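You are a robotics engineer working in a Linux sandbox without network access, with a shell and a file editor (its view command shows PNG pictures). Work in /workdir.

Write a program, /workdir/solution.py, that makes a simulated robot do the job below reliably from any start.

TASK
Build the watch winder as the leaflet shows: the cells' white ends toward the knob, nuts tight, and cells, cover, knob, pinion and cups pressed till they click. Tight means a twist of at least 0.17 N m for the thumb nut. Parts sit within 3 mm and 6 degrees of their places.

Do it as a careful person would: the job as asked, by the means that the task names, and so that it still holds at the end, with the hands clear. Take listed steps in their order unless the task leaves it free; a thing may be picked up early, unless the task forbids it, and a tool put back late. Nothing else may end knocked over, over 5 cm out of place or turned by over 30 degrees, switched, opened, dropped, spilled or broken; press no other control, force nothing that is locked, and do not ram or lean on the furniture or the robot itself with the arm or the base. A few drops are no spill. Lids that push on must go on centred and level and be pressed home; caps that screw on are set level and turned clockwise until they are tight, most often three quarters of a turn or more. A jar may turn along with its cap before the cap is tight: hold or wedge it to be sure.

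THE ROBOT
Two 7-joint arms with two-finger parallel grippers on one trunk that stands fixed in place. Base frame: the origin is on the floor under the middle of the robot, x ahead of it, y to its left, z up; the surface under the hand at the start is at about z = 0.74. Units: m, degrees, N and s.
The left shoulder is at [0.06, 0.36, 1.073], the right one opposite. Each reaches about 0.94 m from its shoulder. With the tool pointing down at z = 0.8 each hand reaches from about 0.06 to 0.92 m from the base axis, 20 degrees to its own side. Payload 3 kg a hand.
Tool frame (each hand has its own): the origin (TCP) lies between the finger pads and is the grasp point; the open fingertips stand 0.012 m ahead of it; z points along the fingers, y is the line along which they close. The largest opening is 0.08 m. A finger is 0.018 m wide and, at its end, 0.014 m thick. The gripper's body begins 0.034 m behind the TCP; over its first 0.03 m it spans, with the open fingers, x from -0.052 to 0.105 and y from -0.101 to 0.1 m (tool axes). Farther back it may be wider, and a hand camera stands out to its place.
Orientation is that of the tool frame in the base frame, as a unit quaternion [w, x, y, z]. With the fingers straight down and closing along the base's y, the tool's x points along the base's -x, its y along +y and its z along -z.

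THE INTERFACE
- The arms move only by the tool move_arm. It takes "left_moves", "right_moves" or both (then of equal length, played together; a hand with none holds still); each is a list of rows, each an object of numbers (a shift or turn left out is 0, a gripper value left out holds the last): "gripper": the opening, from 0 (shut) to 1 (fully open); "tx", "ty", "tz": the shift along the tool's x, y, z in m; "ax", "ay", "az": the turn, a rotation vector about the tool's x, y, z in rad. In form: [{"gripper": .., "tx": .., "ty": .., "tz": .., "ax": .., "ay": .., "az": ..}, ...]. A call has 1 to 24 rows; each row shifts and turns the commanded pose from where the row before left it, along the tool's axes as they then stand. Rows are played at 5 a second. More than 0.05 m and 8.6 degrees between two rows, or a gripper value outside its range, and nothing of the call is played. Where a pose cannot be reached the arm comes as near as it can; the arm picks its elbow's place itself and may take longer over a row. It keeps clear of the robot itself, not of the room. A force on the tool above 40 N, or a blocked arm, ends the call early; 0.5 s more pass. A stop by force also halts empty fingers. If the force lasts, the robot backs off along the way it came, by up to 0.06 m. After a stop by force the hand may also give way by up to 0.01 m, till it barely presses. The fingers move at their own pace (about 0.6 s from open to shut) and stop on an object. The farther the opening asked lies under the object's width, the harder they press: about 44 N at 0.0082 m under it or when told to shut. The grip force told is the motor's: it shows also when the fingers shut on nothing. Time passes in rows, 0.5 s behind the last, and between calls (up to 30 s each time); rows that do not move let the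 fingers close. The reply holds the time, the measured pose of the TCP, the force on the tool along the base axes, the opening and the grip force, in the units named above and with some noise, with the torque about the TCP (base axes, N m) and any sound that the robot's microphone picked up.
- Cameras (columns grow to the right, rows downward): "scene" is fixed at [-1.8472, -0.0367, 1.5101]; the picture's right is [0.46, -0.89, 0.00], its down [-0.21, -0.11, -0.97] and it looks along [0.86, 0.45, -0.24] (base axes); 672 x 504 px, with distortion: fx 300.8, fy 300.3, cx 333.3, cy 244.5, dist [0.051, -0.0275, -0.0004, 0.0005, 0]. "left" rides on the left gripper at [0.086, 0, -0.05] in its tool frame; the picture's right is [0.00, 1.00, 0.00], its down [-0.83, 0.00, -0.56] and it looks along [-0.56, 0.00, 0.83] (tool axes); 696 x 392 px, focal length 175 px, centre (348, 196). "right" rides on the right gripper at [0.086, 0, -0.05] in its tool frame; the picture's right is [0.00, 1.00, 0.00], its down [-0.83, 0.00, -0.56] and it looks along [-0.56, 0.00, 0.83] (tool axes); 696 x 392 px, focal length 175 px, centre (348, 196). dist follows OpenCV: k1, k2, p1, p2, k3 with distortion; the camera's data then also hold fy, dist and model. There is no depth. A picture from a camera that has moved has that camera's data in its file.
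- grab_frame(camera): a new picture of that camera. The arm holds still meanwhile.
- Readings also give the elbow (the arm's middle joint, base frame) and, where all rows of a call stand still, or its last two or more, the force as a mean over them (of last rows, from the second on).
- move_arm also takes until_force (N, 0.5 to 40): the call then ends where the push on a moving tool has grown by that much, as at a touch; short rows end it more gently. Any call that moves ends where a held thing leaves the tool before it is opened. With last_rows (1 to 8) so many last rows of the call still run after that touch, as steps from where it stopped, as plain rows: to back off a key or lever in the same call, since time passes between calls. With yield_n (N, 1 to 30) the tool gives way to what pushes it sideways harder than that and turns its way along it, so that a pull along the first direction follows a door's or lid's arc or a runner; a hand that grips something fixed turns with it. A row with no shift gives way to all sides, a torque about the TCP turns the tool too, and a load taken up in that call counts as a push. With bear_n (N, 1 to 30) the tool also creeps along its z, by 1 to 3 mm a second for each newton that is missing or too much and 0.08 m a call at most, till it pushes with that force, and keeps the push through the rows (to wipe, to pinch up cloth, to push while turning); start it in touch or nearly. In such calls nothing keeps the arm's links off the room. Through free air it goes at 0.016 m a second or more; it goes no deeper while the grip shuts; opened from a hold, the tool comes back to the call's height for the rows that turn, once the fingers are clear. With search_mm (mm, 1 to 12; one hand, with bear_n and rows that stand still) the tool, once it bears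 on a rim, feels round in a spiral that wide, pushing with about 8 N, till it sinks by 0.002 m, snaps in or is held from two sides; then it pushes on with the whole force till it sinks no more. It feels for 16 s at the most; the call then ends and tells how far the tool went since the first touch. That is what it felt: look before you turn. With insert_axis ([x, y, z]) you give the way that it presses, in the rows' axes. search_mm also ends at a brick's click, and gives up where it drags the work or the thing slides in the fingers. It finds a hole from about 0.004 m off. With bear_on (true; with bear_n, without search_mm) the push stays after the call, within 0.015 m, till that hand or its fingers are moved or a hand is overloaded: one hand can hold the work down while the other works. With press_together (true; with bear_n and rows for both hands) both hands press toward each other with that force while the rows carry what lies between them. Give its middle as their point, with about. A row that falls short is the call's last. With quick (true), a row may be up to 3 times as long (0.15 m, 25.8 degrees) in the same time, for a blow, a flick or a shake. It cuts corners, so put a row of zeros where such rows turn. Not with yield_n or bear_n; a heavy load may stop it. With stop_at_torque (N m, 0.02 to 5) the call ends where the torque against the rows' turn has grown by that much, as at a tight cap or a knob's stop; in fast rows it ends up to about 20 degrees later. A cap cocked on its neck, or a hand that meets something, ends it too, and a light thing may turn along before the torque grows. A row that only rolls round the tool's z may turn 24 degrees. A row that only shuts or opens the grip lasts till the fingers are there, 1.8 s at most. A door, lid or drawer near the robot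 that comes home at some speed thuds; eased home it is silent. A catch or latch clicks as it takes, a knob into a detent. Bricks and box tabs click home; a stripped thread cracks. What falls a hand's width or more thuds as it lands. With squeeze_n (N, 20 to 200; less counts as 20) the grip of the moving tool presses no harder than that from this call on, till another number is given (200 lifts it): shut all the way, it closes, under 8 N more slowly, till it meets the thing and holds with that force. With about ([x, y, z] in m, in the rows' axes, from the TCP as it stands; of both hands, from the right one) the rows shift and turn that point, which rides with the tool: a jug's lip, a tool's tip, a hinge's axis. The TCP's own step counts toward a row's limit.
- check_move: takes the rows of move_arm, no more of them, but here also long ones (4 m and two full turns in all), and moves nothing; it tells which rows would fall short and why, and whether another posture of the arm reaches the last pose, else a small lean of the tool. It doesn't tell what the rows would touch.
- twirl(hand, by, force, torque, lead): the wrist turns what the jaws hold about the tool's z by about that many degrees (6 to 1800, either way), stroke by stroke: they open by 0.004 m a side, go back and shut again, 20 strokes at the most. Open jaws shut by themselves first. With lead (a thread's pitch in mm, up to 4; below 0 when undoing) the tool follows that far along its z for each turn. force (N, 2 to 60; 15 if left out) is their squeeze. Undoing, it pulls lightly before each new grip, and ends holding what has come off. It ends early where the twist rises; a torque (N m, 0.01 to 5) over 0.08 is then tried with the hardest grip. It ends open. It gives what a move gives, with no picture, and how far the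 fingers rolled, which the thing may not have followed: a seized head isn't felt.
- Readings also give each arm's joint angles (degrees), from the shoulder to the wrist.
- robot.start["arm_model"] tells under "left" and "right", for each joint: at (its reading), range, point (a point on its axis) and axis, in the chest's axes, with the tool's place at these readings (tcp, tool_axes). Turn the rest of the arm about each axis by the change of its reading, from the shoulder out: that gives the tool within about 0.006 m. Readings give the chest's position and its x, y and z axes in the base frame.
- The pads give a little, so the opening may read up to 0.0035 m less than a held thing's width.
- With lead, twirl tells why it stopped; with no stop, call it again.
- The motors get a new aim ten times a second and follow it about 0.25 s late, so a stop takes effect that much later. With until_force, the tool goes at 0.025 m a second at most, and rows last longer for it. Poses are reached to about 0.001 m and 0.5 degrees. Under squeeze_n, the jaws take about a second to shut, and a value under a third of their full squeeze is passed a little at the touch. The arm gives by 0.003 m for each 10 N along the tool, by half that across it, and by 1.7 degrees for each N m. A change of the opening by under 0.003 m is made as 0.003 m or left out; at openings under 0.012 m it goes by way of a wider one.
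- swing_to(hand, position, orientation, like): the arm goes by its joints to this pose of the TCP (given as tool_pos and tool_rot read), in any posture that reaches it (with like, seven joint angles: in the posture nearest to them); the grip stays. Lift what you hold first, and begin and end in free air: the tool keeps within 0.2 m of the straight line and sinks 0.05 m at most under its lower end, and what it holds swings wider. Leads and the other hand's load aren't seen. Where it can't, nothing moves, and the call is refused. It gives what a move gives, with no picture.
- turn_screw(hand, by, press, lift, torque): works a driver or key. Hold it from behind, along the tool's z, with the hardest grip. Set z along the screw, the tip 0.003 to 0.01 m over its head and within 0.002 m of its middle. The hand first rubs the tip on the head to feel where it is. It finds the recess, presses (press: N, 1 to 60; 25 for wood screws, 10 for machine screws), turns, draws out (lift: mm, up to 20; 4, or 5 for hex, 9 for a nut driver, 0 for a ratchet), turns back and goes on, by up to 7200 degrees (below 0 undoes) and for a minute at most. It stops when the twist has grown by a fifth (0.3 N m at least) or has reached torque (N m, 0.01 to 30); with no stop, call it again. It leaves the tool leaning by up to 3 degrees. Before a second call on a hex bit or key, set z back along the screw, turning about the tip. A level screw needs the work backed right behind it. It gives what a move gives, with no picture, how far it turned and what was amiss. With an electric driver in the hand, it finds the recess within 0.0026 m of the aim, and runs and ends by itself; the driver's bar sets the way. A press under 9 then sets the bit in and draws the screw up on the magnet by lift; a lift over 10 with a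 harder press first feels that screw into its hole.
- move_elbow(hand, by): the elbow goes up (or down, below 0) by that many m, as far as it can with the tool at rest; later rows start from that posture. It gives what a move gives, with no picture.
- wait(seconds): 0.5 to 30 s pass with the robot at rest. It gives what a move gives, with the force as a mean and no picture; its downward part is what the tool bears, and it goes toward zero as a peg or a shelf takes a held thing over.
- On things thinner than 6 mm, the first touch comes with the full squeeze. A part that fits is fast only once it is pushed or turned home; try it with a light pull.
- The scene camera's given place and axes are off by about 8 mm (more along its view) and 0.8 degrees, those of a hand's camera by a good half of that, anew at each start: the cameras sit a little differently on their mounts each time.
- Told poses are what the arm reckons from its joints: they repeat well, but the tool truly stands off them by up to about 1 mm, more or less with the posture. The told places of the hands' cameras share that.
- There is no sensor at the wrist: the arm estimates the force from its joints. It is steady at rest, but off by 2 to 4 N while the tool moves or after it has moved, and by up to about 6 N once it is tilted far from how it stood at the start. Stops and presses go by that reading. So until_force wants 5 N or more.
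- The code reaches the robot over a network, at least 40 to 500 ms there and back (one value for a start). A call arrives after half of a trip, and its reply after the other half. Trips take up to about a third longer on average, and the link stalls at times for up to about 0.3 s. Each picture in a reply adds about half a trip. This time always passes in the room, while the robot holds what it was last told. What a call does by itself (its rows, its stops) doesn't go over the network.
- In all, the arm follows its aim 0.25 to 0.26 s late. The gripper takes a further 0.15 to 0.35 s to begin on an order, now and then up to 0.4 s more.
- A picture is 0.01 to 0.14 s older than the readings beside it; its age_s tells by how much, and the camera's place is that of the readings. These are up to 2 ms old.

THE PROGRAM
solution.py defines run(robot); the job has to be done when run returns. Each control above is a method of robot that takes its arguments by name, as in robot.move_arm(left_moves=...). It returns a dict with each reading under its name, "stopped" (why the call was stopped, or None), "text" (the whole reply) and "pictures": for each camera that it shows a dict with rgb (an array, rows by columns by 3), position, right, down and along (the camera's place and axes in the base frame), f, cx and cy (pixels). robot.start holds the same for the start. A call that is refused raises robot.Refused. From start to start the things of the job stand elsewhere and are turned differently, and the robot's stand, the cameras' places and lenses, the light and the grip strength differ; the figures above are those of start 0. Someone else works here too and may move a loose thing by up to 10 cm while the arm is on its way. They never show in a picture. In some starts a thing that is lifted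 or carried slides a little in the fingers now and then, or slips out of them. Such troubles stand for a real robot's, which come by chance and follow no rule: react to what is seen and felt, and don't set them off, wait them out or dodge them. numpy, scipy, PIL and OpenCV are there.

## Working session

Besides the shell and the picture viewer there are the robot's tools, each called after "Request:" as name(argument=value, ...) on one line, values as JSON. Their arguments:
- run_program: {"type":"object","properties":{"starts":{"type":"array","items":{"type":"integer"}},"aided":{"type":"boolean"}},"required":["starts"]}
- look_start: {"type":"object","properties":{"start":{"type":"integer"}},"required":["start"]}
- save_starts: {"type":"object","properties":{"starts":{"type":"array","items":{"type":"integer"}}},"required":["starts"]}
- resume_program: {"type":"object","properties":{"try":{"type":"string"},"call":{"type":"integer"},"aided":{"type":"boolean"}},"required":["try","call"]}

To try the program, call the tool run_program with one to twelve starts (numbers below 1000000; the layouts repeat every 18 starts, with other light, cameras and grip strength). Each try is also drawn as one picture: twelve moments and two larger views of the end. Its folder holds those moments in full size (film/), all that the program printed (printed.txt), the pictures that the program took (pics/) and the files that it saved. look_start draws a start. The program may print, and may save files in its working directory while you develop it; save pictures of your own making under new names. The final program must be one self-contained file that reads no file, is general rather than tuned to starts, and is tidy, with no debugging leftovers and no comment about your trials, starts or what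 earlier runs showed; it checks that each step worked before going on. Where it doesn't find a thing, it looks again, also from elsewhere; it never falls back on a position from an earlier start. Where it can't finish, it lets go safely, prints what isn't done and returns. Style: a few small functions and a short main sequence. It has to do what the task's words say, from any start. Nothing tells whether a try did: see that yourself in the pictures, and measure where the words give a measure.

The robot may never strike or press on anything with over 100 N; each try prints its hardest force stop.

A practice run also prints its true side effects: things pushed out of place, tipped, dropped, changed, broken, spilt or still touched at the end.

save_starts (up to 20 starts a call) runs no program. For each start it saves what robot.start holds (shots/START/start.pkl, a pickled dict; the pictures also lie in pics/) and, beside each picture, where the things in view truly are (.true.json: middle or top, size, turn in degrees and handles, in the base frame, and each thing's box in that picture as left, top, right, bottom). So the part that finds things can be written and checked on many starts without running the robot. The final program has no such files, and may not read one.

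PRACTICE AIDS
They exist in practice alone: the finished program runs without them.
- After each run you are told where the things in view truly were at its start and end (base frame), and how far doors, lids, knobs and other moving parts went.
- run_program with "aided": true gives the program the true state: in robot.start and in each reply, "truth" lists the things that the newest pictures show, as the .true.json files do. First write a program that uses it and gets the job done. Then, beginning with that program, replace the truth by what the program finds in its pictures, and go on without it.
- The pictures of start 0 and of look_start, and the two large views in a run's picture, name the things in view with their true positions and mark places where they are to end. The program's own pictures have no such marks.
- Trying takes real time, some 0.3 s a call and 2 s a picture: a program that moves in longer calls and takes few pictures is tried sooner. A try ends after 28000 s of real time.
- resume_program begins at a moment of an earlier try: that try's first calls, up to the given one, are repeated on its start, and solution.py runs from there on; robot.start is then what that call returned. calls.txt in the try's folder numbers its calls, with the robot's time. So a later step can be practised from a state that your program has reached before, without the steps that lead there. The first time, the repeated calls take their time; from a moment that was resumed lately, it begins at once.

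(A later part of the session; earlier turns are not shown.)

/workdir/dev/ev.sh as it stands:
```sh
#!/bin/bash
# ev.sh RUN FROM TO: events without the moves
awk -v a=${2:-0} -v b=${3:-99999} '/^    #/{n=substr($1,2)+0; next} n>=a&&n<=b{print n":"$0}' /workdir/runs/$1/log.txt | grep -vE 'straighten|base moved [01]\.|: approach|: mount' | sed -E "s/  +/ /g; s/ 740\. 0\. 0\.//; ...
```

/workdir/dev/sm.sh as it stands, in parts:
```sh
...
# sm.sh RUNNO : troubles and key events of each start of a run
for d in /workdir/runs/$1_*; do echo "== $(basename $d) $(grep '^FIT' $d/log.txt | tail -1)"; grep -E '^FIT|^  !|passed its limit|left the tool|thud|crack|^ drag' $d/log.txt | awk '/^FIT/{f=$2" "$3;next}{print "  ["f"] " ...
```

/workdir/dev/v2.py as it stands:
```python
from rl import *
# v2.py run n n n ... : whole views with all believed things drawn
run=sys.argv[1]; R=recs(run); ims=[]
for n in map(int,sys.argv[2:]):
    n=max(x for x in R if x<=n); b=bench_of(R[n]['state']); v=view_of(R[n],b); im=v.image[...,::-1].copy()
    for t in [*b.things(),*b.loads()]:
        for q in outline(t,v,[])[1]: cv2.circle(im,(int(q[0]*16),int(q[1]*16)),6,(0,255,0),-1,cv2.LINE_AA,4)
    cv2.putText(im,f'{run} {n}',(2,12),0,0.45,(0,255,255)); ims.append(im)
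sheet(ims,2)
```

Request:
run_program(starts=[0,1,2,4,6,9,10,15], aided=true)

```text
start 0: the program ran to its end; ended at 1049 s after 530 calls; force stops 1, the hardest at 40 N; side effects: none; picture: runs/034_start0/film.png
truly, at the start (base frame, m): winder base middle [0.734, -0.092, 0.775], turned -3.0 degrees; motor middle [0.567, 0.404, 0.759], turned -148.0 degrees; small gear middle [0.799, 0.18, 0.747], turned 75.0 degrees; large gear middle [0.615, 0.145, 0.756], turned 5.0 degrees; spacer middle [0.665, 0.271, 0.754], turned 48.0 degrees; small gear middle [0.485, 0.216, 0.747], turned 93.0 degrees; large gear middle [0.861, 0.376, 0.756], turned -44.0 degrees; spacer middle [0.596, 0.209, 0.754], turned -27.0 degrees; brass bridge middle [0.523, -0.037, 0.757], turned -89.0 degrees; gold watch middle [0.724, -0.333, 0.758], turned -140.0 degrees; silver watch middle [0.789, -0.22, 0.758], turned -177.0 degrees; cell middle [0.785, 0.374, 0.747], turned -129.0 degrees; cell middle [0.735, 0.134, 0.747], turned -7.0 degrees; cell cover middle [0.494, 0.376, 0.75], turned 111.0 degrees; red pinion middle [0.725, 0.202, 0.747], turned -119.0 degrees; thumb nut middle [0.831, -0.283, 0.747], turned -54.0 degrees
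truly, at the end (base frame, m): winder base middle [0.685, -0.112, 0.775], turned -3.0 degrees; motor middle [0.567, 0.404, 0.759], turned -148.0 degrees; small gear middle [0.799, 0.18, 0.747], turned 75.0 degrees; large gear middle [0.615, 0.145, 0.756], turned 5.0 degrees; spacer middle [0.665, 0.271, 0.754], turned 48.0 degrees; small gear middle [0.485, 0.216, 0.747], turned 93.0 degrees; large gear middle [0.861, 0.376, 0.756], turned -44.0 degrees; spacer middle [0.596, 0.209, 0.754], turned -27.0 degrees; brass bridge middle [0.586, -0.325, 0.746], turned 149.0 degrees; gold watch middle [0.724, -0.333, 0.758], turned -140.0 degrees; silver watch middle [0.789, -0.22, 0.758], turned -177.0 degrees; cell middle [0.785, 0.374, 0.747], turned -129.0 degrees; cell middle [0.735, 0.134, 0.747], turned -7.0 degrees; cell cover middle [0.632, 0.02, 0.75], turned 30.0 degrees; red pinion middle [0.725, 0.202, 0.747], turned -119.0 degrees; watch cup middle [0.586, -0.224, 0.754], turned -180.0 degrees

start 1: the program ran to its end; ended at 1875 s after 838 calls; force stops 0; side effects: none; picture: runs/034_start1/film.png
truly, at the start (base frame, m): winder base middle [0.656, -0.024, 0.775], turned -98.0 degrees; motor middle [0.596, 0.284, 0.759], turned -85.0 degrees; small gear middle [0.616, 0.157, 0.747], turned 136.0 degrees; large gear middle [0.81, 0.112, 0.756], turned 15.0 degrees; spacer middle [0.477, 0.098, 0.754], turned 154.0 degrees; small gear middle [0.576, 0.416, 0.747], turned 31.0 degrees; large gear middle [0.512, 0.41, 0.756], turned 129.0 degrees; spacer middle [0.755, 0.121, 0.754], turned -95.0 degrees; brass bridge middle [0.535, -0.03, 0.757], turned -90.0 degrees; gold watch middle [0.807, -0.05, 0.758], turned 118.0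 degrees; silver watch middle [0.792, -0.252, 0.758], turned -68.0 degrees; cell middle [0.679, 0.382, 0.747], turned 10.0 degrees; cell middle [0.54, 0.327, 0.747], turned -11.0 degrees; cell cover middle [0.706, 0.22, 0.75], turned -73.0 degrees; red pinion middle [0.649, 0.278, 0.747], turned 163.0 degrees; thumb nut middle [0.831, -0.122, 0.747], turned -52.0 degrees
truly, at the end (base frame, m): winder base middle [0.656, -0.024, 0.775], turned -98.0 degrees; motor middle [0.596, 0.284, 0.759], turned -85.0 degrees; small gear middle [0.594, 0.233, 0.747], turned 131.0 degrees; large gear middle [0.81, 0.112, 0.756], turned 15.0 degrees; spacer middle [0.473, 0.119, 0.754], turned 144.0 degrees; small gear middle [0.576, 0.416, 0.747], turned 31.0 degrees; large gear middle [0.512, 0.41, 0.756], turned 129.0 degrees; spacer middle [0.759, 0.122, 0.754], turned -94.0 degrees; brass bridge middle [0.735, 0.245, 0.743], turned -60.0 degrees; gold watch middle [0.807, -0.05, 0.758], turned 118.0 degrees; cell middle [0.679, 0.382, 0.747], turned 10.0 degrees; cell middle [0.54, 0.327, 0.747], turned -11.0 degrees; cell cover middle [0.675, 0.155, 0.75], turned 150.0 degrees; red pinion middle [0.649, 0.278, 0.747], turned 163.0 degrees; thumb nut middle [0.831, -0.122, 0.747], turned -52.0 degrees; watch cup middle [0.498, -0.272, 0.754], turned -160.0 degrees
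Attempt 1: the cover could not be taken up.

start 2: the program ran to its end; ended at 1315 s after 697 calls; force stops 0; side effects: none; picture: runs/034_start2/film.png
truly, at the start (base frame, m): winder base middle [0.612, -0.042, 0.775], turned -84.0 degrees; motor middle [0.438, 0.026, 0.759], turned -161.0 degrees; small gear middle [0.673, 0.229, 0.747], turned 69.0 degrees; large gear middle [0.758, 0.018, 0.756], turned -153.0 degrees; spacer middle [0.496, 0.406, 0.754], turned 119.0 degrees; small gear middle [0.664, 0.472, 0.747], turned 89.0 degrees; large gear middle [0.448, 0.282, 0.756], turned 53.0 degrees; spacer middle [0.629, 0.338, 0.754], turned -25.0 degrees; brass bridge middle [0.5, -0.075, 0.757], turned -88.0 degrees; gold watch middle [0.664, -0.227, 0.758], turned -22.0 degrees; silver watch middle [0.497, -0.269, 0.758], turned -152.0 degrees; cell middle [0.662, 0.291, 0.747], turned 34.0 degrees; cell middle [0.436, 0.067, 0.747], turned 0.0 degrees; cell cover middle [0.745, 0.234, 0.75], turned 84.0 degrees; red pinion middle [0.584, 0.139, 0.747], turned -163.0 degrees; thumb nut middle [0.593, -0.301, 0.747], turned 145.0 degrees
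truly, at the end (base frame, m): 
Attempt 1: the cover slipped out of the fingers.
Attempt 2: the cover slipped out of the fingers.
Attempt 3: no hand can bring the cover nearer.

start 4: the program ran to its end; ended at 1342 s after 691 calls; force stops 1, the hardest at 40 N; side effects: none; picture: runs/034_start4/film.png
truly, at the start (base frame, m): winder base middle [0.724, -0.105, 0.775], turned -163.0 degrees; motor middle [0.7, 0.18, 0.759], turned 71.0 degrees; small gear middle [0.693, 0.017, 0.747], turned -67.0 degrees; large gear middle [0.591, 0.374, 0.756], turned -88.0 degrees; spacer middle [0.783, 0.133, 0.754], turned 71.0 degrees; small gear middle [0.724, 0.347, 0.747], turned -160.0 degrees; large gear middle [0.498, 0.249, 0.756], turned 73.0 degrees; spacer middle [0.837, 0.042, 0.754], turned -107.0 degrees; brass bridge middle [0.54, -0.099, 0.757], turned -97.0 degrees; gold watch middle [0.512, -0.421, 0.758], turned 178.0 degrees; silver watch middle [0.785, -0.345, 0.758], turned 159.0 degrees; cell middle [0.656, 0.229, 0.747], turned -157.0 degrees; cell middle [0.485, 0.144, 0.747], turned -116.0 degrees; cell cover middle [0.592, 0.228, 0.75], turned -85.0 degrees; red pinion middle [0.615, 0.124, 0.747], turned 62.0 degrees; thumb nut middle [0.872, -0.296, 0.747], turned -128.0 degrees
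truly, at the end (base frame, m): winder base middle [0.716, -0.146, 0.775], turned 177.0 degrees; motor middle [0.7, 0.18, 0.759], turned 71.0 degrees; small gear middle [0.694, 0.034, 0.747], turned -77.0 degrees; large gear middle [0.591, 0.374, 0.756], turned -88.0 degrees; spacer middle [0.783, 0.133, 0.754], turned 71.0 degrees; small gear middle [0.724, 0.347, 0.747], turned -160.0 degrees; large gear middle [0.498, 0.249, 0.756], turned 73.0 degrees; spacer middle [0.837, 0.042, 0.754], turned -107.0 degrees; brass bridge middle [0.735, -0.024, 0.743], turned 180.0 degrees; gold watch middle [0.512, -0.421, 0.758], turned 178.0 degrees; silver watch middle [0.785, -0.345, 0.758], turned 159.0 degrees; cell middle [0.656, 0.229, 0.747], turned -157.0 degrees; cell middle [0.485, 0.144, 0.747], turned -116.0 degrees; cell cover middle [0.797, -0.552, 0.802], turned 120.0 degrees; red pinion middle [0.614, 0.125, 0.747], turned 62.0 degrees; thumb nut middle [0.872, -0.296, 0.747], turned -128.0 degrees
Attempt 1: the right hand met something on its way down.
Attempt 2: the cover is not where it was.
Attempt 3: the cover is not where it was.

start 6: the program ran to its end; ended at 1650 s after 722 calls; force stops 0; side effects: winder cover on the floor; picture: runs/034_start6/film.png
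truly, at the start (base frame, m): winder base middle [0.677, -0.019, 0.775], turned -89.0 degrees; motor middle [0.49, -0.18, 0.759], turned 2.0 degrees; small gear middle [0.822, 0.022, 0.747], turned 164.0 degrees; large gear middle [0.783, -0.041, 0.756], turned -2.0 degrees; spacer middle [0.812, 0.277, 0.754], turned 6.0 degrees; small gear middle [0.498, 0.274, 0.747], turned -96.0 degrees; large gear middle [0.665, 0.284, 0.756], turned 58.0 degrees; spacer middle [0.585, 0.162, 0.754], turned -145.0 degrees; brass bridge middle [0.531, -0.016, 0.757], turned -87.0 degrees; gold watch middle [0.722, -0.247, 0.758], turned 170.0 degrees; silver watch middle [0.83, -0.291, 0.758], turned 132.0 degrees; cell middle [0.651, 0.445, 0.747], turned 35.0 degrees; cell middle [0.529, 0.402, 0.747], turned 51.0 degrees; cell cover middle [0.772, 0.183, 0.75], turned -112.0 degrees; red pinion middle [0.797, 0.089, 0.747], turned -67.0 degrees; thumb nut middle [0.588, -0.385, 0.747], turned -112.0 degrees
truly, at the end (base frame, m): winder base middle [0.677, -0.019, 0.775], turned -89.0 degrees; motor middle [0.49, -0.18, 0.759], turned 2.0 degrees; small gear middle [0.822, 0.022, 0.747], turned 164.0 degrees; large gear middle [0.783, -0.041, 0.756], turned -2.0 degrees; spacer middle [0.812, 0.277, 0.754], turned 6.0 degrees; small gear middle [0.498, 0.274, 0.747], turned -96.0 degrees; large gear middle [0.665, 0.284, 0.756], turned 58.0 degrees; spacer middle [0.585, 0.162, 0.754], turned -145.0 degrees; brass bridge middle [0.531, -0.016, 0.757], turned -87.0 degrees; gold watch middle [0.722, -0.247, 0.758], turned 170.0 degrees; silver watch middle [0.83, -0.291, 0.758], turned 132.0 degrees; cell middle [0.651, 0.445, 0.747], turned 35.0 degrees; cell cover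 middle [0.181, 0.258, 0.01], turned -57.0 degrees; red pinion middle [0.806, 0.087, 0.747], turned -67.0 degrees; thumb nut middle [0.588, -0.385, 0.747], turned -112.0 degrees; watch cup middle [0.636, -0.219, 0.754], turned -135.0 degrees
Attempt 1: the fingers did not close on the cover.
Attempt 2: no hand can bring the cover nearer.
Attempt 3: no hand can bring the cover nearer.
Attempt 1: no hand can bring the bridge nearer.
Attempt 2: no hand can bring the bridge nearer.
Attempt 3: no hand can bring the bridge nearer.

start 9: the program ran to its end; ended at 1344 s after 698 calls; force stops 1, the hardest at 40 N; side effects: none; picture: runs/034_start9/film.png
truly, at the start (base frame, m): winder base middle [0.625, -0.181, 0.775], turned -102.0 degrees; motor middle [0.525, 0.181, 0.759], turned -46.0 degrees; small gear middle [0.341, 0.07, 0.747], turned -110.0 degrees; large gear middle [0.593, 0.149, 0.756], turned -114.0 degrees; spacer middle [0.564, 0.024, 0.754], turned -140.0 degrees; small gear middle [0.598, -0.028, 0.747], turned -153.0 degrees; large gear middle [0.665, 0.058, 0.756], turned -41.0 degrees; spacer middle [0.583, 0.277, 0.754], turned -2.0 degrees; brass bridge middle [0.362, -0.108, 0.757], turned -91.0 degrees; gold watch middle [0.457, -0.49, 0.758], turned 11.0 degrees; silver watch middle [0.556, -0.461, 0.758], turned -127.0 degrees; cell middle [0.729, 0.209, 0.747], turned -44.0 degrees; cell middle [0.449, 0.093, 0.747], turned 98.0 degrees; cell cover middle [0.391, 0.256, 0.75], turned -132.0 degrees; red pinion middle [0.501, -0.079, 0.747], turned -16.0 degrees; watch cup middle [0.469, -0.375, 0.754], turned -171.0 degrees
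truly, at the end (base frame, m): winder base middle [0.615, -0.183, 0.775], turned -92.0 degrees; motor middle [0.525, 0.181, 0.759], turned -46.0 degrees; small gear middle [0.341, 0.07, 0.747], turned -110.0 degrees; large gear middle [0.593, 0.149, 0.756], turned -114.0 degrees; spacer middle [0.564, 0.024, 0.754], turned -140.0 degrees; small gear middle [0.598, -0.028, 0.747], turned -153.0 degrees; large gear middle [0.665, 0.058, 0.756], turned -41.0 degrees; spacer middle [0.583, 0.277, 0.754], turned -2.0 degrees; brass bridge middle [0.48, -0.009, 0.743], turned -120.0 degrees; gold watch middle [0.457, -0.49, 0.758], turned 11.0 degrees; silver watch middle [0.556, -0.461, 0.758], turned -127.0 degrees; cell middle [0.729, 0.209, 0.747], turned -44.0 degrees; cell middle [0.449, 0.093, 0.747], turned 98.0 degrees; cell cover middle [0.69, -0.443, 0.803], turned 91.0 degrees; red pinion middle [0.501, -0.079, 0.747], turned -16.0 degrees; thumb nut middle [0.346, -0.525, 0.747], turned 179.0 degrees
Attempt 1: the cover met something on its way down.
Attempt 2: the cover is not where it was.
Attempt 3: the cover could not be taken up.

start 10: the program ran to its end; ended at 1889 s after 771 calls; force stops 2, the hardest at 116 N; side effects: none; picture: runs/034_start10/film.png
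truly, at the start (base frame, m): winder base middle [0.525, -0.13, 0.775], turned -90.0 degrees; motor middle [0.44, 0.158, 0.759], turned -88.0 degrees; small gear middle [0.679, 0.022, 0.747], turned 136.0 degrees; large gear middle [0.359, 0.24, 0.756], turned -139.0 degrees; spacer middle [0.329, 0.324, 0.754], turned 169.0 degrees; small gear middle [0.436, 0.236, 0.747], turned 153.0 degrees; large gear middle [0.563, 0.089, 0.756], turned 127.0 degrees; spacer middle [0.687, -0.106, 0.754], turned 174.0 degrees; brass bridge middle [0.357, -0.199, 0.757], turned -102.0 degrees; gold watch middle [0.544, -0.446, 0.758], turned 170.0 degrees; silver watch middle [0.548, -0.311, 0.758], turned -26.0 degrees; cell middle [0.519, 0.236, 0.747], turned -172.0 degrees; cell middle [0.486, 0.074, 0.747], turned 102.0 degrees; cell cover middle [0.632, 0.282, 0.75], turned 18.0 degrees; red pinion middle [0.413, 0.003, 0.747], turned -63.0 degrees; thumb nut middle [0.433, -0.099, 0.747], turned 167.0 degrees
truly, at the end (base frame, m): 
Attempt 1: the cover is not where it was.
Attempt 2: the fingers did not close on the cover.
Attempt 1: the left arm did not get where it was sent.
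Attempt 2: the cover is not where it was.
Attempt 3: the cover slipped out of the fingers.

start 15: the program ran to its end; ended at 1950 s after 870 calls; force stops 1, the hardest at 51 N; side effects: none; picture: runs/034_start15/film.png
truly, at the start (base frame, m): winder base middle [0.617, 0.059, 0.775], turned -5.0 degrees; motor middle [0.611, 0.173, 0.759], turned 124.0 degrees; small gear middle [0.487, 0.289, 0.747], turned 20.0 degrees; large gear middle [0.737, 0.334, 0.756], turned 151.0 degrees; spacer middle [0.727, 0.167, 0.754], turned -23.0 degrees; small gear middle [0.661, 0.244, 0.747], turned 99.0 degrees; large gear middle [0.661, 0.472, 0.756], turned 25.0 degrees; spacer middle [0.407, 0.288, 0.754], turned -171.0 degrees; brass bridge middle [0.397, 0.001, 0.757], turned -86.0 degrees; gold watch middle [0.629, -0.102, 0.758], turned -119.0 degrees; silver watch middle [0.692, -0.402, 0.758], turned 46.0 degrees; cell middle [0.686, 0.186, 0.747], turned 75.0 degrees; cell middle [0.552, 0.217, 0.747], turned -28.0 degrees; cell cover middle [0.512, 0.404, 0.75], turned 38.0 degrees; red pinion middle [0.49, 0.188, 0.747], turned 64.0 degrees; thumb nut middle [0.452, -0.26, 0.747], turned 93.0 degrees
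truly, at the end (base frame, m): winder base middle [0.617, 0.059, 0.775], turned -5.0 degrees; motor middle [0.555, -0.056, 0.759], turned 90.0 degrees; small gear middle [0.487, 0.289, 0.747], turned 20.0 degrees; large gear middle [0.737, 0.334, 0.756], turned 151.0 degrees; spacer middle [0.727, 0.167, 0.754], turned -23.0 degrees; small gear middle [0.661, 0.244, 0.747], turned 99.0 degrees; large gear middle [0.661, 0.472, 0.756], turned 25.0 degrees; spacer middle [0.407, 0.288, 0.754], turned -171.0 degrees; brass bridge middle [0.524, -0.129, 0.743], turned -60.0 degrees; gold watch middle [0.629, -0.102, 0.758], turned -119.0 degrees; silver watch middle [0.692, -0.402, 0.758], turned 46.0 degrees; cell middle [0.686, 0.186, 0.747], turned 75.0 degrees; cell middle [0.556, 0.223, 0.747], turned -29.0 degrees; cell cover middle [0.599, 0.351, 0.802], turned -150.0 degrees; red pinion middle [0.49, 0.188, 0.747], turned 64.0 degrees; thumb nut middle [0.452, -0.26, 0.747], turned 93.0 degrees
Attempt 1: the cover is not where it was.
Attempt 1: the left arm did not get where it was sent.
Attempt 2: the cover is not to be seen.
Attempt 3: the left hand met something on its way down.
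```

```bash
cd /workdir; grep -n "passed its limit" runs/034_start*/log.txt | sed -E 's/ j \[[^]]*\]//; s/stops so far[^|]*\|//; s/\(the readings.*//; s/  +/ /g' | cut -c1-330; dev/ev.sh 034_start10 0 2000 150 | grep -v "stock\|there True\|TAKEN" | head -60
```

```text
runs/034_start0/log.txt:204: #180 314.8 l 4 [689.4 33. 773.2] yaw -108.8 lean 0.0 F [0, -1, 0] w 61.8 g 0.0 stopped in row 1 (left hand): the force on the tool passed its limit at 40 N 
runs/034_start10/log.txt:255: #228 549.3 l 16{'until_force': 8} [694.9 236. 831.1] yaw -156.0 lean 0.3 F [2, -1, 1] w 79.9 g 0.0 stopped in row 14 (left hand): the force on the tool passed its limit at 40 N 
runs/034_start10/log.txt:610: #538 1311.0 l 2 [691. 172.7 846.1] yaw 27.6 lean 33.5 F [1, 1, 4] w 29.7 g 0.1 stopped in row 2 (left hand): the force on the tool passed its limit at 116 N 
runs/034_start15/log.txt:636: #561 1212.6 l 2 [611.4 346.1 870.1] yaw -39.0 lean 35.0 F [1, -3, 0] w 30.1 g 0.4 head pan, tilt: [-3.0, 50.5] | stopped in row 2 (left hand): the force on the tool passed its limit at 51 N 
runs/034_start4/log.txt:712: #619 1178.5 r 17{'until_force': 8} [ 799.2 -555.1 830.7] yaw -69.6 lean 0.5 F [0, -1, 4] w 80.0 g 0.0 head pan, tilt: [-1.5, 46.7] | stopped in row 15 (right hand): the force on the tool passed its limit at 40 N 
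runs/034_start9/log.txt:576: #496 963.4 l 16{'until_force': 8} [437. 180.3 830.6] yaw 29.7 lean 0.2 F [3, -1, 2] w 80.0 g 0.0 stopped in row 14 (left hand): the force on the tool passed its limit at 40 N 
51:FIT 3 cover round 0 call 51 real 94
70: FAKE left the tool cover [542.7 29.5 821.9 0.3 -0.2 -47.9]
70:FIT 3 cover round 1 call 70 real 124
111: INSPECT 100 111 cover [542.7 29.5] -> cover#2 [565.9 53.1 743.6 0.1 -10.5 77.2] true [-2.8 0.5 -3.1] h 26 dyaw 90 tilt 169
125: set_down cover [663.8 191.6 799.3 72. 0. -30. ]
143: INSPECT 131 143 cover#2 [663.8 191.6] -> cover#2 [687.1 229.6 741. 0. -2.1 149.2] true [-0.2 0.6 -0.9] h 21 dyaw 90 tilt 180
158: set_down cover [698. 243.9 802.3 -87. 0. 150. ]
176: INSPECT 164 176 cover#2 [698. 243.9] -> cover#3 [734.4 247.4 741.4 0.3 -0.1 117.9] true [6.7 45.6 -1.7] h 125 dyaw -59 tilt 90
179: there False cover#3 [889. 394.2 125.1] agree 0.75 true [-18.7 255.3 0. ] h 125 dyaw -66 tilt 90
184: !approach: the cover is not where it was
237: INSPECT 213 237 cover#3 [888.8 394.8] -> cover#1 [682.9 224.8 739.5 -0.1 3.8 -149.3] true [-10.7 -2. -0.2] h 125 dyaw -87 tilt 90
240: there False cover#1 [691.4 228.8 -150. ] agree 0.77 true [-1.3 -3. 0. ] h 125 dyaw -152 tilt 90
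242: there False cover#1 [688.2 235. -151. ] agree 0.70 true [-1. 4. 0.] h 125 dyaw -151 tilt 90
254: set_down cover [739.2 315.3 754.5 -87. 0. 150. ]
272: INSPECT 260 272 cover#1 [739.2 315.3] -> cover#4 [707.7 260.1 740.2 -0.1 0. 149.3] true [0.2 -0.9 -0.2] h 28 dyaw -90 tilt 90
290: set_down cover [713. 273.9 802.3 87. -0. -30. ]
309: INSPECT 297 309 cover#4 [713. 273.9] -> cover#1 [700.4 261. 741.2 -0. 0.1 -120.4] true [-0.1 4.2 -1.2] h 125 dyaw 0 tilt 90
314: there False cover#1 [703.1 260.4 741.2 0. 0.1 -109.8] agree 0.70 true [1. 1.4 -1.2] h 125 dyaw -10 tilt 90
318: there False cover#1 [704.7 261. 741.2 0. 0.1 -100.7] agree 0.67 true [2.1 -0.3 -1.2] h 125 dyaw -19 tilt 90
372: INSPECT 361 372 cover#1 [709. 260.5] -> cover#1 [700.6 261.3 741.6 -0. -0.1 -119. ] true [-0.9 4.5 -1.6] h 125 dyaw 19 tilt 90
385: set_down cover [754.2 345.3 754.5 -87. 0. 150. ]
403: INSPECT 391 403 cover#1 [754.2 345.3] -> cover [723.5 292.5 740.9 0.6 -0.1 59.7] true [0.7 -0.2 -0.9] h 21 dyaw 0 tilt 0
422: FAKE left the tool cover [539.6 20. 822.1 0. 0.3 -50.7]
422:FIT 3 cover round 2 call 422 real 906
463: INSPECT 451 463 cover [539.6 20. ] -> cover#2 [557.5 45.1 741.1 -0.1 0.2 58.1] no truth
478: set_down cover [660. 185. 120.]
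501: INSPECT 484 501 cover#2 [660. 185.] -> cover#2 [658.6 185.6 740.9 0.1 -0.9 104.9] no truth
515: set_down cover [668. 198.9 802.3 87. -0. -30. ]
533: INSPECT 521 533 cover#2 [668. 198.9] -> cover#4 [723.4 185.8 741.5 1.3 -0.3 113.4] true [26.4 55.4 -2.9] h 125 dyaw -53 tilt 90
538: !approach: the left arm did not get where it was sent
579: there False cover#4 [599.3 126.3 140.2] agree 0.55 no truth
585: there False cover#4 [554.2 63.4 141.6] agree 0.42 no truth
591: !approach: the cover is not where it was
643: INSPECT 620 643 cover#4 [553.9 63. ] -> cover#2 [700.6 251.9 740.9 -0.1 -0. 148.7] no truth
658: set_down cover [713. 258.9 802.3 -87. 0. 150. ]
660: !set_down: the cover slipped out of the fingers
660: !GAVE UP cover
660:FIT 12 bridge round 0 call 660 real 1456
679: FAKE left the tool bridge [417. -177. 822.6 -0.3 0.2 -98.1]
679:FIT 12 bridge round 1 call 679 real 1477
720: INSPECT 708 720 bridge [417. -177.] -> bridge [415.4 -176.9 750. 0.8 -2.8 80.1] no truth
734: INSPECT 720 734 cover#4 [703.1 263.1] -> cover#2 [707. 261.4 741.2 0.1 0.8 149.2] no truth
750: set_down bridge [660. 140. 120.]
768: INSPECT 756 768 bridge [660. 140.] -> bridge [660.4 140.4 740.3 0.6 -0.1 120.1] no truth
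```

```bash
cd /workdir; for s in 0 1 2 4 6 9 15; do echo "== $s"; dev/ev.sh 034_start$s 0 2000 130 | grep -E "INSPECT|set_down cover|!(set|pick|app|GAVE)|TAKEN" | sed -E 's/INSPECT [0-9]+ [0-9]+ [^]]*\]/I/; s/^[0-9]+://; s/\[[-0-9. ]+\] true/true/; s/set_down cover \[\S+ \S+/S[/; s/dyaw \S+//' | awk '{printf "%s |", $0} END{print ""}' | cut -c1-1300; done; cd dev; python3 v2.py 034_start10 168 172 314 318
```

```text
== 0
 S[ 150.] | TAKEN true [-0.6 0.1 -0.4] h 21  tilt 0 | I -> cover true [-0. -0.3 -0.8] h 21  tilt 0 | I -> cover true [0.1 -0. -0.8] h 21  tilt 0 | TAKEN true [0.3 0.3 -0.7] h 21  tilt 0 | I -> cover true [0. 0.6 -0.6] h 21  tilt 0 | I -> cover true [-0.2 0.1 -0.6] h 21  tilt 0 | TAKEN true [-0. 0.5 -1.1] h 21  tilt 0 | I -> cover true [0.2 -0.2 -1.1] h 21  tilt 0 | TAKEN true [0.2 0.6 -1.3] h 21  tilt 0 | S[ 30.] | I -> cover true [0.1 0.4 -0.4] h 21  tilt 0 | TAKEN true [0.8 -0.5 -0. ] h 6  tilt 0 | I -> bridge true [-0.1 0.1 -0.5] h 6  tilt 0 | I -> bridge true [-0.3 0.1 -0.4] h 6  tilt 0 | TAKEN true [0.5 -0.1 -0. ] h 6  tilt 0 | I -> bridge true [0. -0.5 -2.9] h 11  tilt 2 |
== 1
 TAKEN true [-0.3 0.4 0.3] h 21  tilt 0 | I -> cover#3 true [-5.3 -0.6 -0.3] h 51  tilt 90 | S[ 30.] | I -> cover#4 true [-0.4 -0.8 -0.1] h 28  tilt 90 | S[ 799.3 72. 0. -30. ] | I -> cover#4 true [1.2 1.5 -0.5] h 28  tilt 90 | S[ 802.3 87. -0. -30. ] | I -> cover#1 true [-0.5 3.6 -1.8] h 125  tilt 90 | S[ 0.] | I -> cover#1 true [1.8 -2.2 -1.6] h 125  tilt 9 | S[ 754.5 -87. 0. 150. ] | I -> cover#2 true [-0.6 0.8 -0.9] h 21  tilt 180 | S[ 802.3 87. -0. -30. ] | I -> cover#1 true [-0.3 5.3 -0.2] h 125  tilt 90 | S[ 753.8 -72. 0. 150. ] | I -> cover true [-0.3 -0.8 -0.9] h 21  tilt 0 | TAKEN true [-0.4 -1.3 -1.1] h 21  tilt 0 | I -> cover#2 true [0.4 -1.1 -1.1] h 21  tilt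 180 | S[ 802.3 87. -0. -30. ] | I -> cover#1 true [1.2 4.9 -0.7] h 125  tilt 90 | S[ 754.5 -87. 0. 150. ] | I -> cover true [-0.8 -0.8 -0.8] h 21  tilt 0 | TAKEN true [-0.4 -0.4 -1. ] h 21  tilt 0 | I -> cover true [3.3 0.8 -11.8] h 43  tilt 10 | S[ 150.] | I -> cover true [0.2 0.5 -1.1] h 21  tilt 0 | TAKEN true [0.2 1.3 -1.1] h 21  tilt 0 | S[ 150.] | I -> cover true [0. 0.4 -1.2] h 21  tilt 0 | TAKEN true [-0.8 0. -0.2] h 6  tilt 0 | I -> bridge true [0.5 0. -8. ] h 23  tilt 4 | I -> bridge true [-1. 0.5 -3.2] h 12  tilt 3 | I -> bridge true [-0.6 -0.2 -3.2] h 12  tilt 3 | TAKEN true [-0.4 0.2 -3.4] h 12  tilt
== 2
 TAKEN true [0.3 0.2 -0.1] h 21  tilt 0 | I -> cover true [-0. 0.5 -0.1] h 21  tilt 0 | TAKEN true [0. 0.3 -0.1] h 21  tilt 0 | I -> cover true [-0.1 -0. -0. ] h 21  tilt 0 | TAKEN true [0.3 -0.1 0.7] h 21  tilt 0 | I -> cover#2 true [-0.5 0.2 -0.6] h 21  tilt 180 | S[ 799.3 72. 0. -30. ] | !set_down: the cover slipped out of the fingers | I -> cover#2 true [-0.2 0.1 -0.4] h 21  tilt 1 | S[ 802.3 87. 0. -120. ] | I -> cover#1 true [4.5 1.7 -0.5] h 125  tilt 9 | S[ 754.5 -87. 0. 120. ] | !set_down: the cover slipped out of the fingers | I -> cover#2 true [0.9 -0. -0.5] h 21  tilt 18 | S[ 150.] | I -> cover#2 [809.7 350.3 739.6 0.3 0.7 149.8] no truth | S[ 802.3 87. -0. -30. ] | I -> cover#1 true [-12.1 -1.6 3.3] h 125  tilt 90 | S[ 754.5 -87. 0. 120. ] | I -> cover#2 true [0.8 0.7 0. ] h 21  tilt 180 | S[ 802.3 87. -0. -30. ] | I -> cover#3 true [5.5 47.7 0.2] h 125  tilt 90 | !GAVE UP cover | TAKEN true [-0.2 -0.7 0.1] h 6  tilt 0 | I -> bridge true [0.1 -0.4 -0. ] h 6  tilt 180 | I -> bridge true [-0. -0.2 0.2] h 6  tilt 180 | TAKEN true [0.3 0.3 -0.1] h 6  tilt 180 | I -> bridge [569.9 -369.9 739.9 0.2 0. 30. ] no truth |
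== 4
 S[ 60.] | TAKEN true [-1.4 -0.3 -0.1] h 22  tilt 0 | I -> cover true [-0.3 0. -0.9] h 21  tilt 0 | TAKEN true [-0.8 0.5 -0.9] h 21  tilt 0 | I -> cover#2 true [-0.2 -0.7 -0.8] h 21  tilt 180 | S[ 799.3 72. -0. -150. ] | I -> cover#2 true [0.3 -0.6 -0.8] h 21  tilt 18 | S[ 802.3 87. 0. -60. ] | I -> cover#1 true [10.2 -1.8 -2.6] h 125  ti | I -> cover#1 true [0.7 3.8 -1.2] h 125  tilt  | S[ 754.5 -87. 0. 30. ] | I -> cover#2 [827.7 -536.4 740.8 -0. 1.1 30.2] no truth | S[ 802.3 87. -0. -150. ] | I -> cover#4 true [-3.9 72.3 2.2] h 125  tilt 9 | !approach: the cover is not where it was | I -> cover#2 true [0.1 -0.6 -1. ] h 21  tilt 180 | S[ 802.3 87. -0. -150. ] | I -> cover#1 true [-70.6 2.3 -0.8] h 125  tilt | !approach: the cover is not where it was | !GAVE UP cover | TAKEN true [-0.4 -0.3 0.1] h 6  tilt 0 | I -> bridge true [-0.2 0. -0.5] h 6  tilt 0 | I -> cover#1 true [0.5 4.3 -1.1] h 125  tilt 90 | I -> bridge true [0.3 0. 0. ] h 6  tilt 0 | TAKEN true [-0.5 -0.1 -0.5] h 6  tilt 0 | I -> bridge true [-0.1 -0.2 -0.4] h 6  tilt 0 |
== 6
 TAKEN true [0.6 -0.1 -0.4] h 21  tilt 0 | I -> cover true [3.4 -2.5 -11.5] h 44  tilt 12 | S[ 180.] | I -> cover true [-0.1 0.4 -0.9] h 21  tilt 0 | TAKEN true [0.5 0.8 -0.6] h 21  tilt 0 | I -> cover true [3.5 0.9 -10.4] h 43  tilt 10 | S[ 180.] | I -> cover true [0.1 -0. -0.6] h 21  tilt 0 | TAKEN true [0. 0.8 -0.4] h 21  tilt 0 | I -> cover#2 [783.8 125.7 740.7 0.1 -0.7 171.7] no truth | S[ -120.] | I -> cover#2 true [-0.4 0.1 -0.8] h 21  tilt 180 | S[ 799.3 72. 0. -30. ] | I -> cover true [-1.1 -0.1 -1.1] h 21  tilt 180 | S[ 150.] | I -> cover#2 [810.4 440.5 740.7 -0.1 -0.1 60. ] no truth | S[ 802.3 87. -0. -30. ] | I -> cover#1 true [65.6 -0.6 0. ] h 125  tilt 90 | I -> nothing true [456.8 476.6 -740. ] h 21  tilt 0 | I ->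 cover#3 true [-742.1 322. -562.1] h 21  ti | !GAVE UP cover | !GAVE UP bridge |
== 9
 TAKEN true [0.6 0.2 -0.3] h 21  tilt 0 | I -> cover true [0.9 0.2 -0.8] h 21  tilt 0 | I -> cover true [0.7 0.5 -0.4] h 21  tilt 0 | S[ 60.] | TAKEN true [0.5 0.5 0.2] h 21  tilt 0 | I -> cover#4 true [0.4 0. 0.1] h 28  tilt 90 | S[ 799.3 72. -0. -0. ] | I -> cover#3 true [1.2 0.1 -1.3] h 28  tilt 90 | S[ 802.3 87. 0. -0. ] | I -> cover#1 true [-2. -2.1 -0.1] h 125  tilt 9 | S[ 754.5 -87. 0. 180. ] | !set_down: the cover met something on its way down | S[ 150.] | I -> cover#1 true [-14.7 -2. 1.9] h 125  tilt  | !approach: the cover is not where it was | I -> cover#1 true [2.8 0.9 -0.4] h 125  tilt 90 | S[ 754.5 -87. 0. 90. ] | I -> cover#3 true [-0.6 0. -0.2] h 28  tilt 90 | S[ 802.3 87. 0. 180. ] | I -> cover#1 true [-0.7 4.6 -0.5] h 125  tilt 9 | !GAVE UP cover | TAKEN true [0.7 0.5 0. ] h 6  tilt 0 | I -> bridge true [1.4 0. -0.4] h 6  tilt 0 | TAKEN true [1. 0.3 -0.1] h 6  tilt 0 | I -> bridge true [-0.3 0.2 0.2] h 6  tilt 0 |
== 15
 TAKEN true [-0.4 0.2 -0.5] h 21  tilt 0 | I -> cover#1 true [16.9 2.7 -2.4] h 45  tilt 169 | !approach: the cover is not where it was | I -> cover#2 true [1.4 -3. -11.5] h 45  tilt 16 | S[ 802.3 87. 0. -0. ] | I -> cover#1 true [0.3 3.7 -0.8] h 125  tilt 90 | S[ 754.5 -87. 0. 180. ] | I -> cover true [0.6 0.5 -0.5] h 21  tilt 0 | TAKEN true [0.2 0.5 -0.1] h 21  tilt 0 | I -> cover true [-0.4 0.3 -0.7] h 21  tilt 0 | S[ 180.] | TAKEN true [0.8 -0.2 0.1] h 21  tilt 0 | I -> cover#3 true [0.5 0.3 0. ] h 28  tilt 90 | S[ 799.3 -72. 0. 180. ] | I -> cover#4 true [-0.1 -0.1 -0. ] h 28  tilt 90 | S[ 802.3 -87. 0. 30. ] | I -> cover#4 true [-3.1 49.9 3. ] h 125  tilt 90 | !approach: the left arm did not get where it was sent | I -> nothing true [-158.2 -299.4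 0. ] h 125  tilt 90 | I -> cover#1 true [27.7 0.2 1. ] h 125  tilt 90 | !GAVE UP cover | TAKEN true [-0.5 0.3 -0.1] h 6  tilt 0 | I -> bridge true [-0.1 -0.3 -0. ] h 6  tilt 0 | I -> cover#1 true [-28. -1.7 2.3] h 125  tilt 9 | I -> bridge true [0.2 0.3 -0.2] h 6  tilt 0 | TAKEN true [1.1 0.2 -0.9] h 7  tilt 0 | I -> bridge true [0.6 -0. -0.2] h 6  tilt 0 |
```

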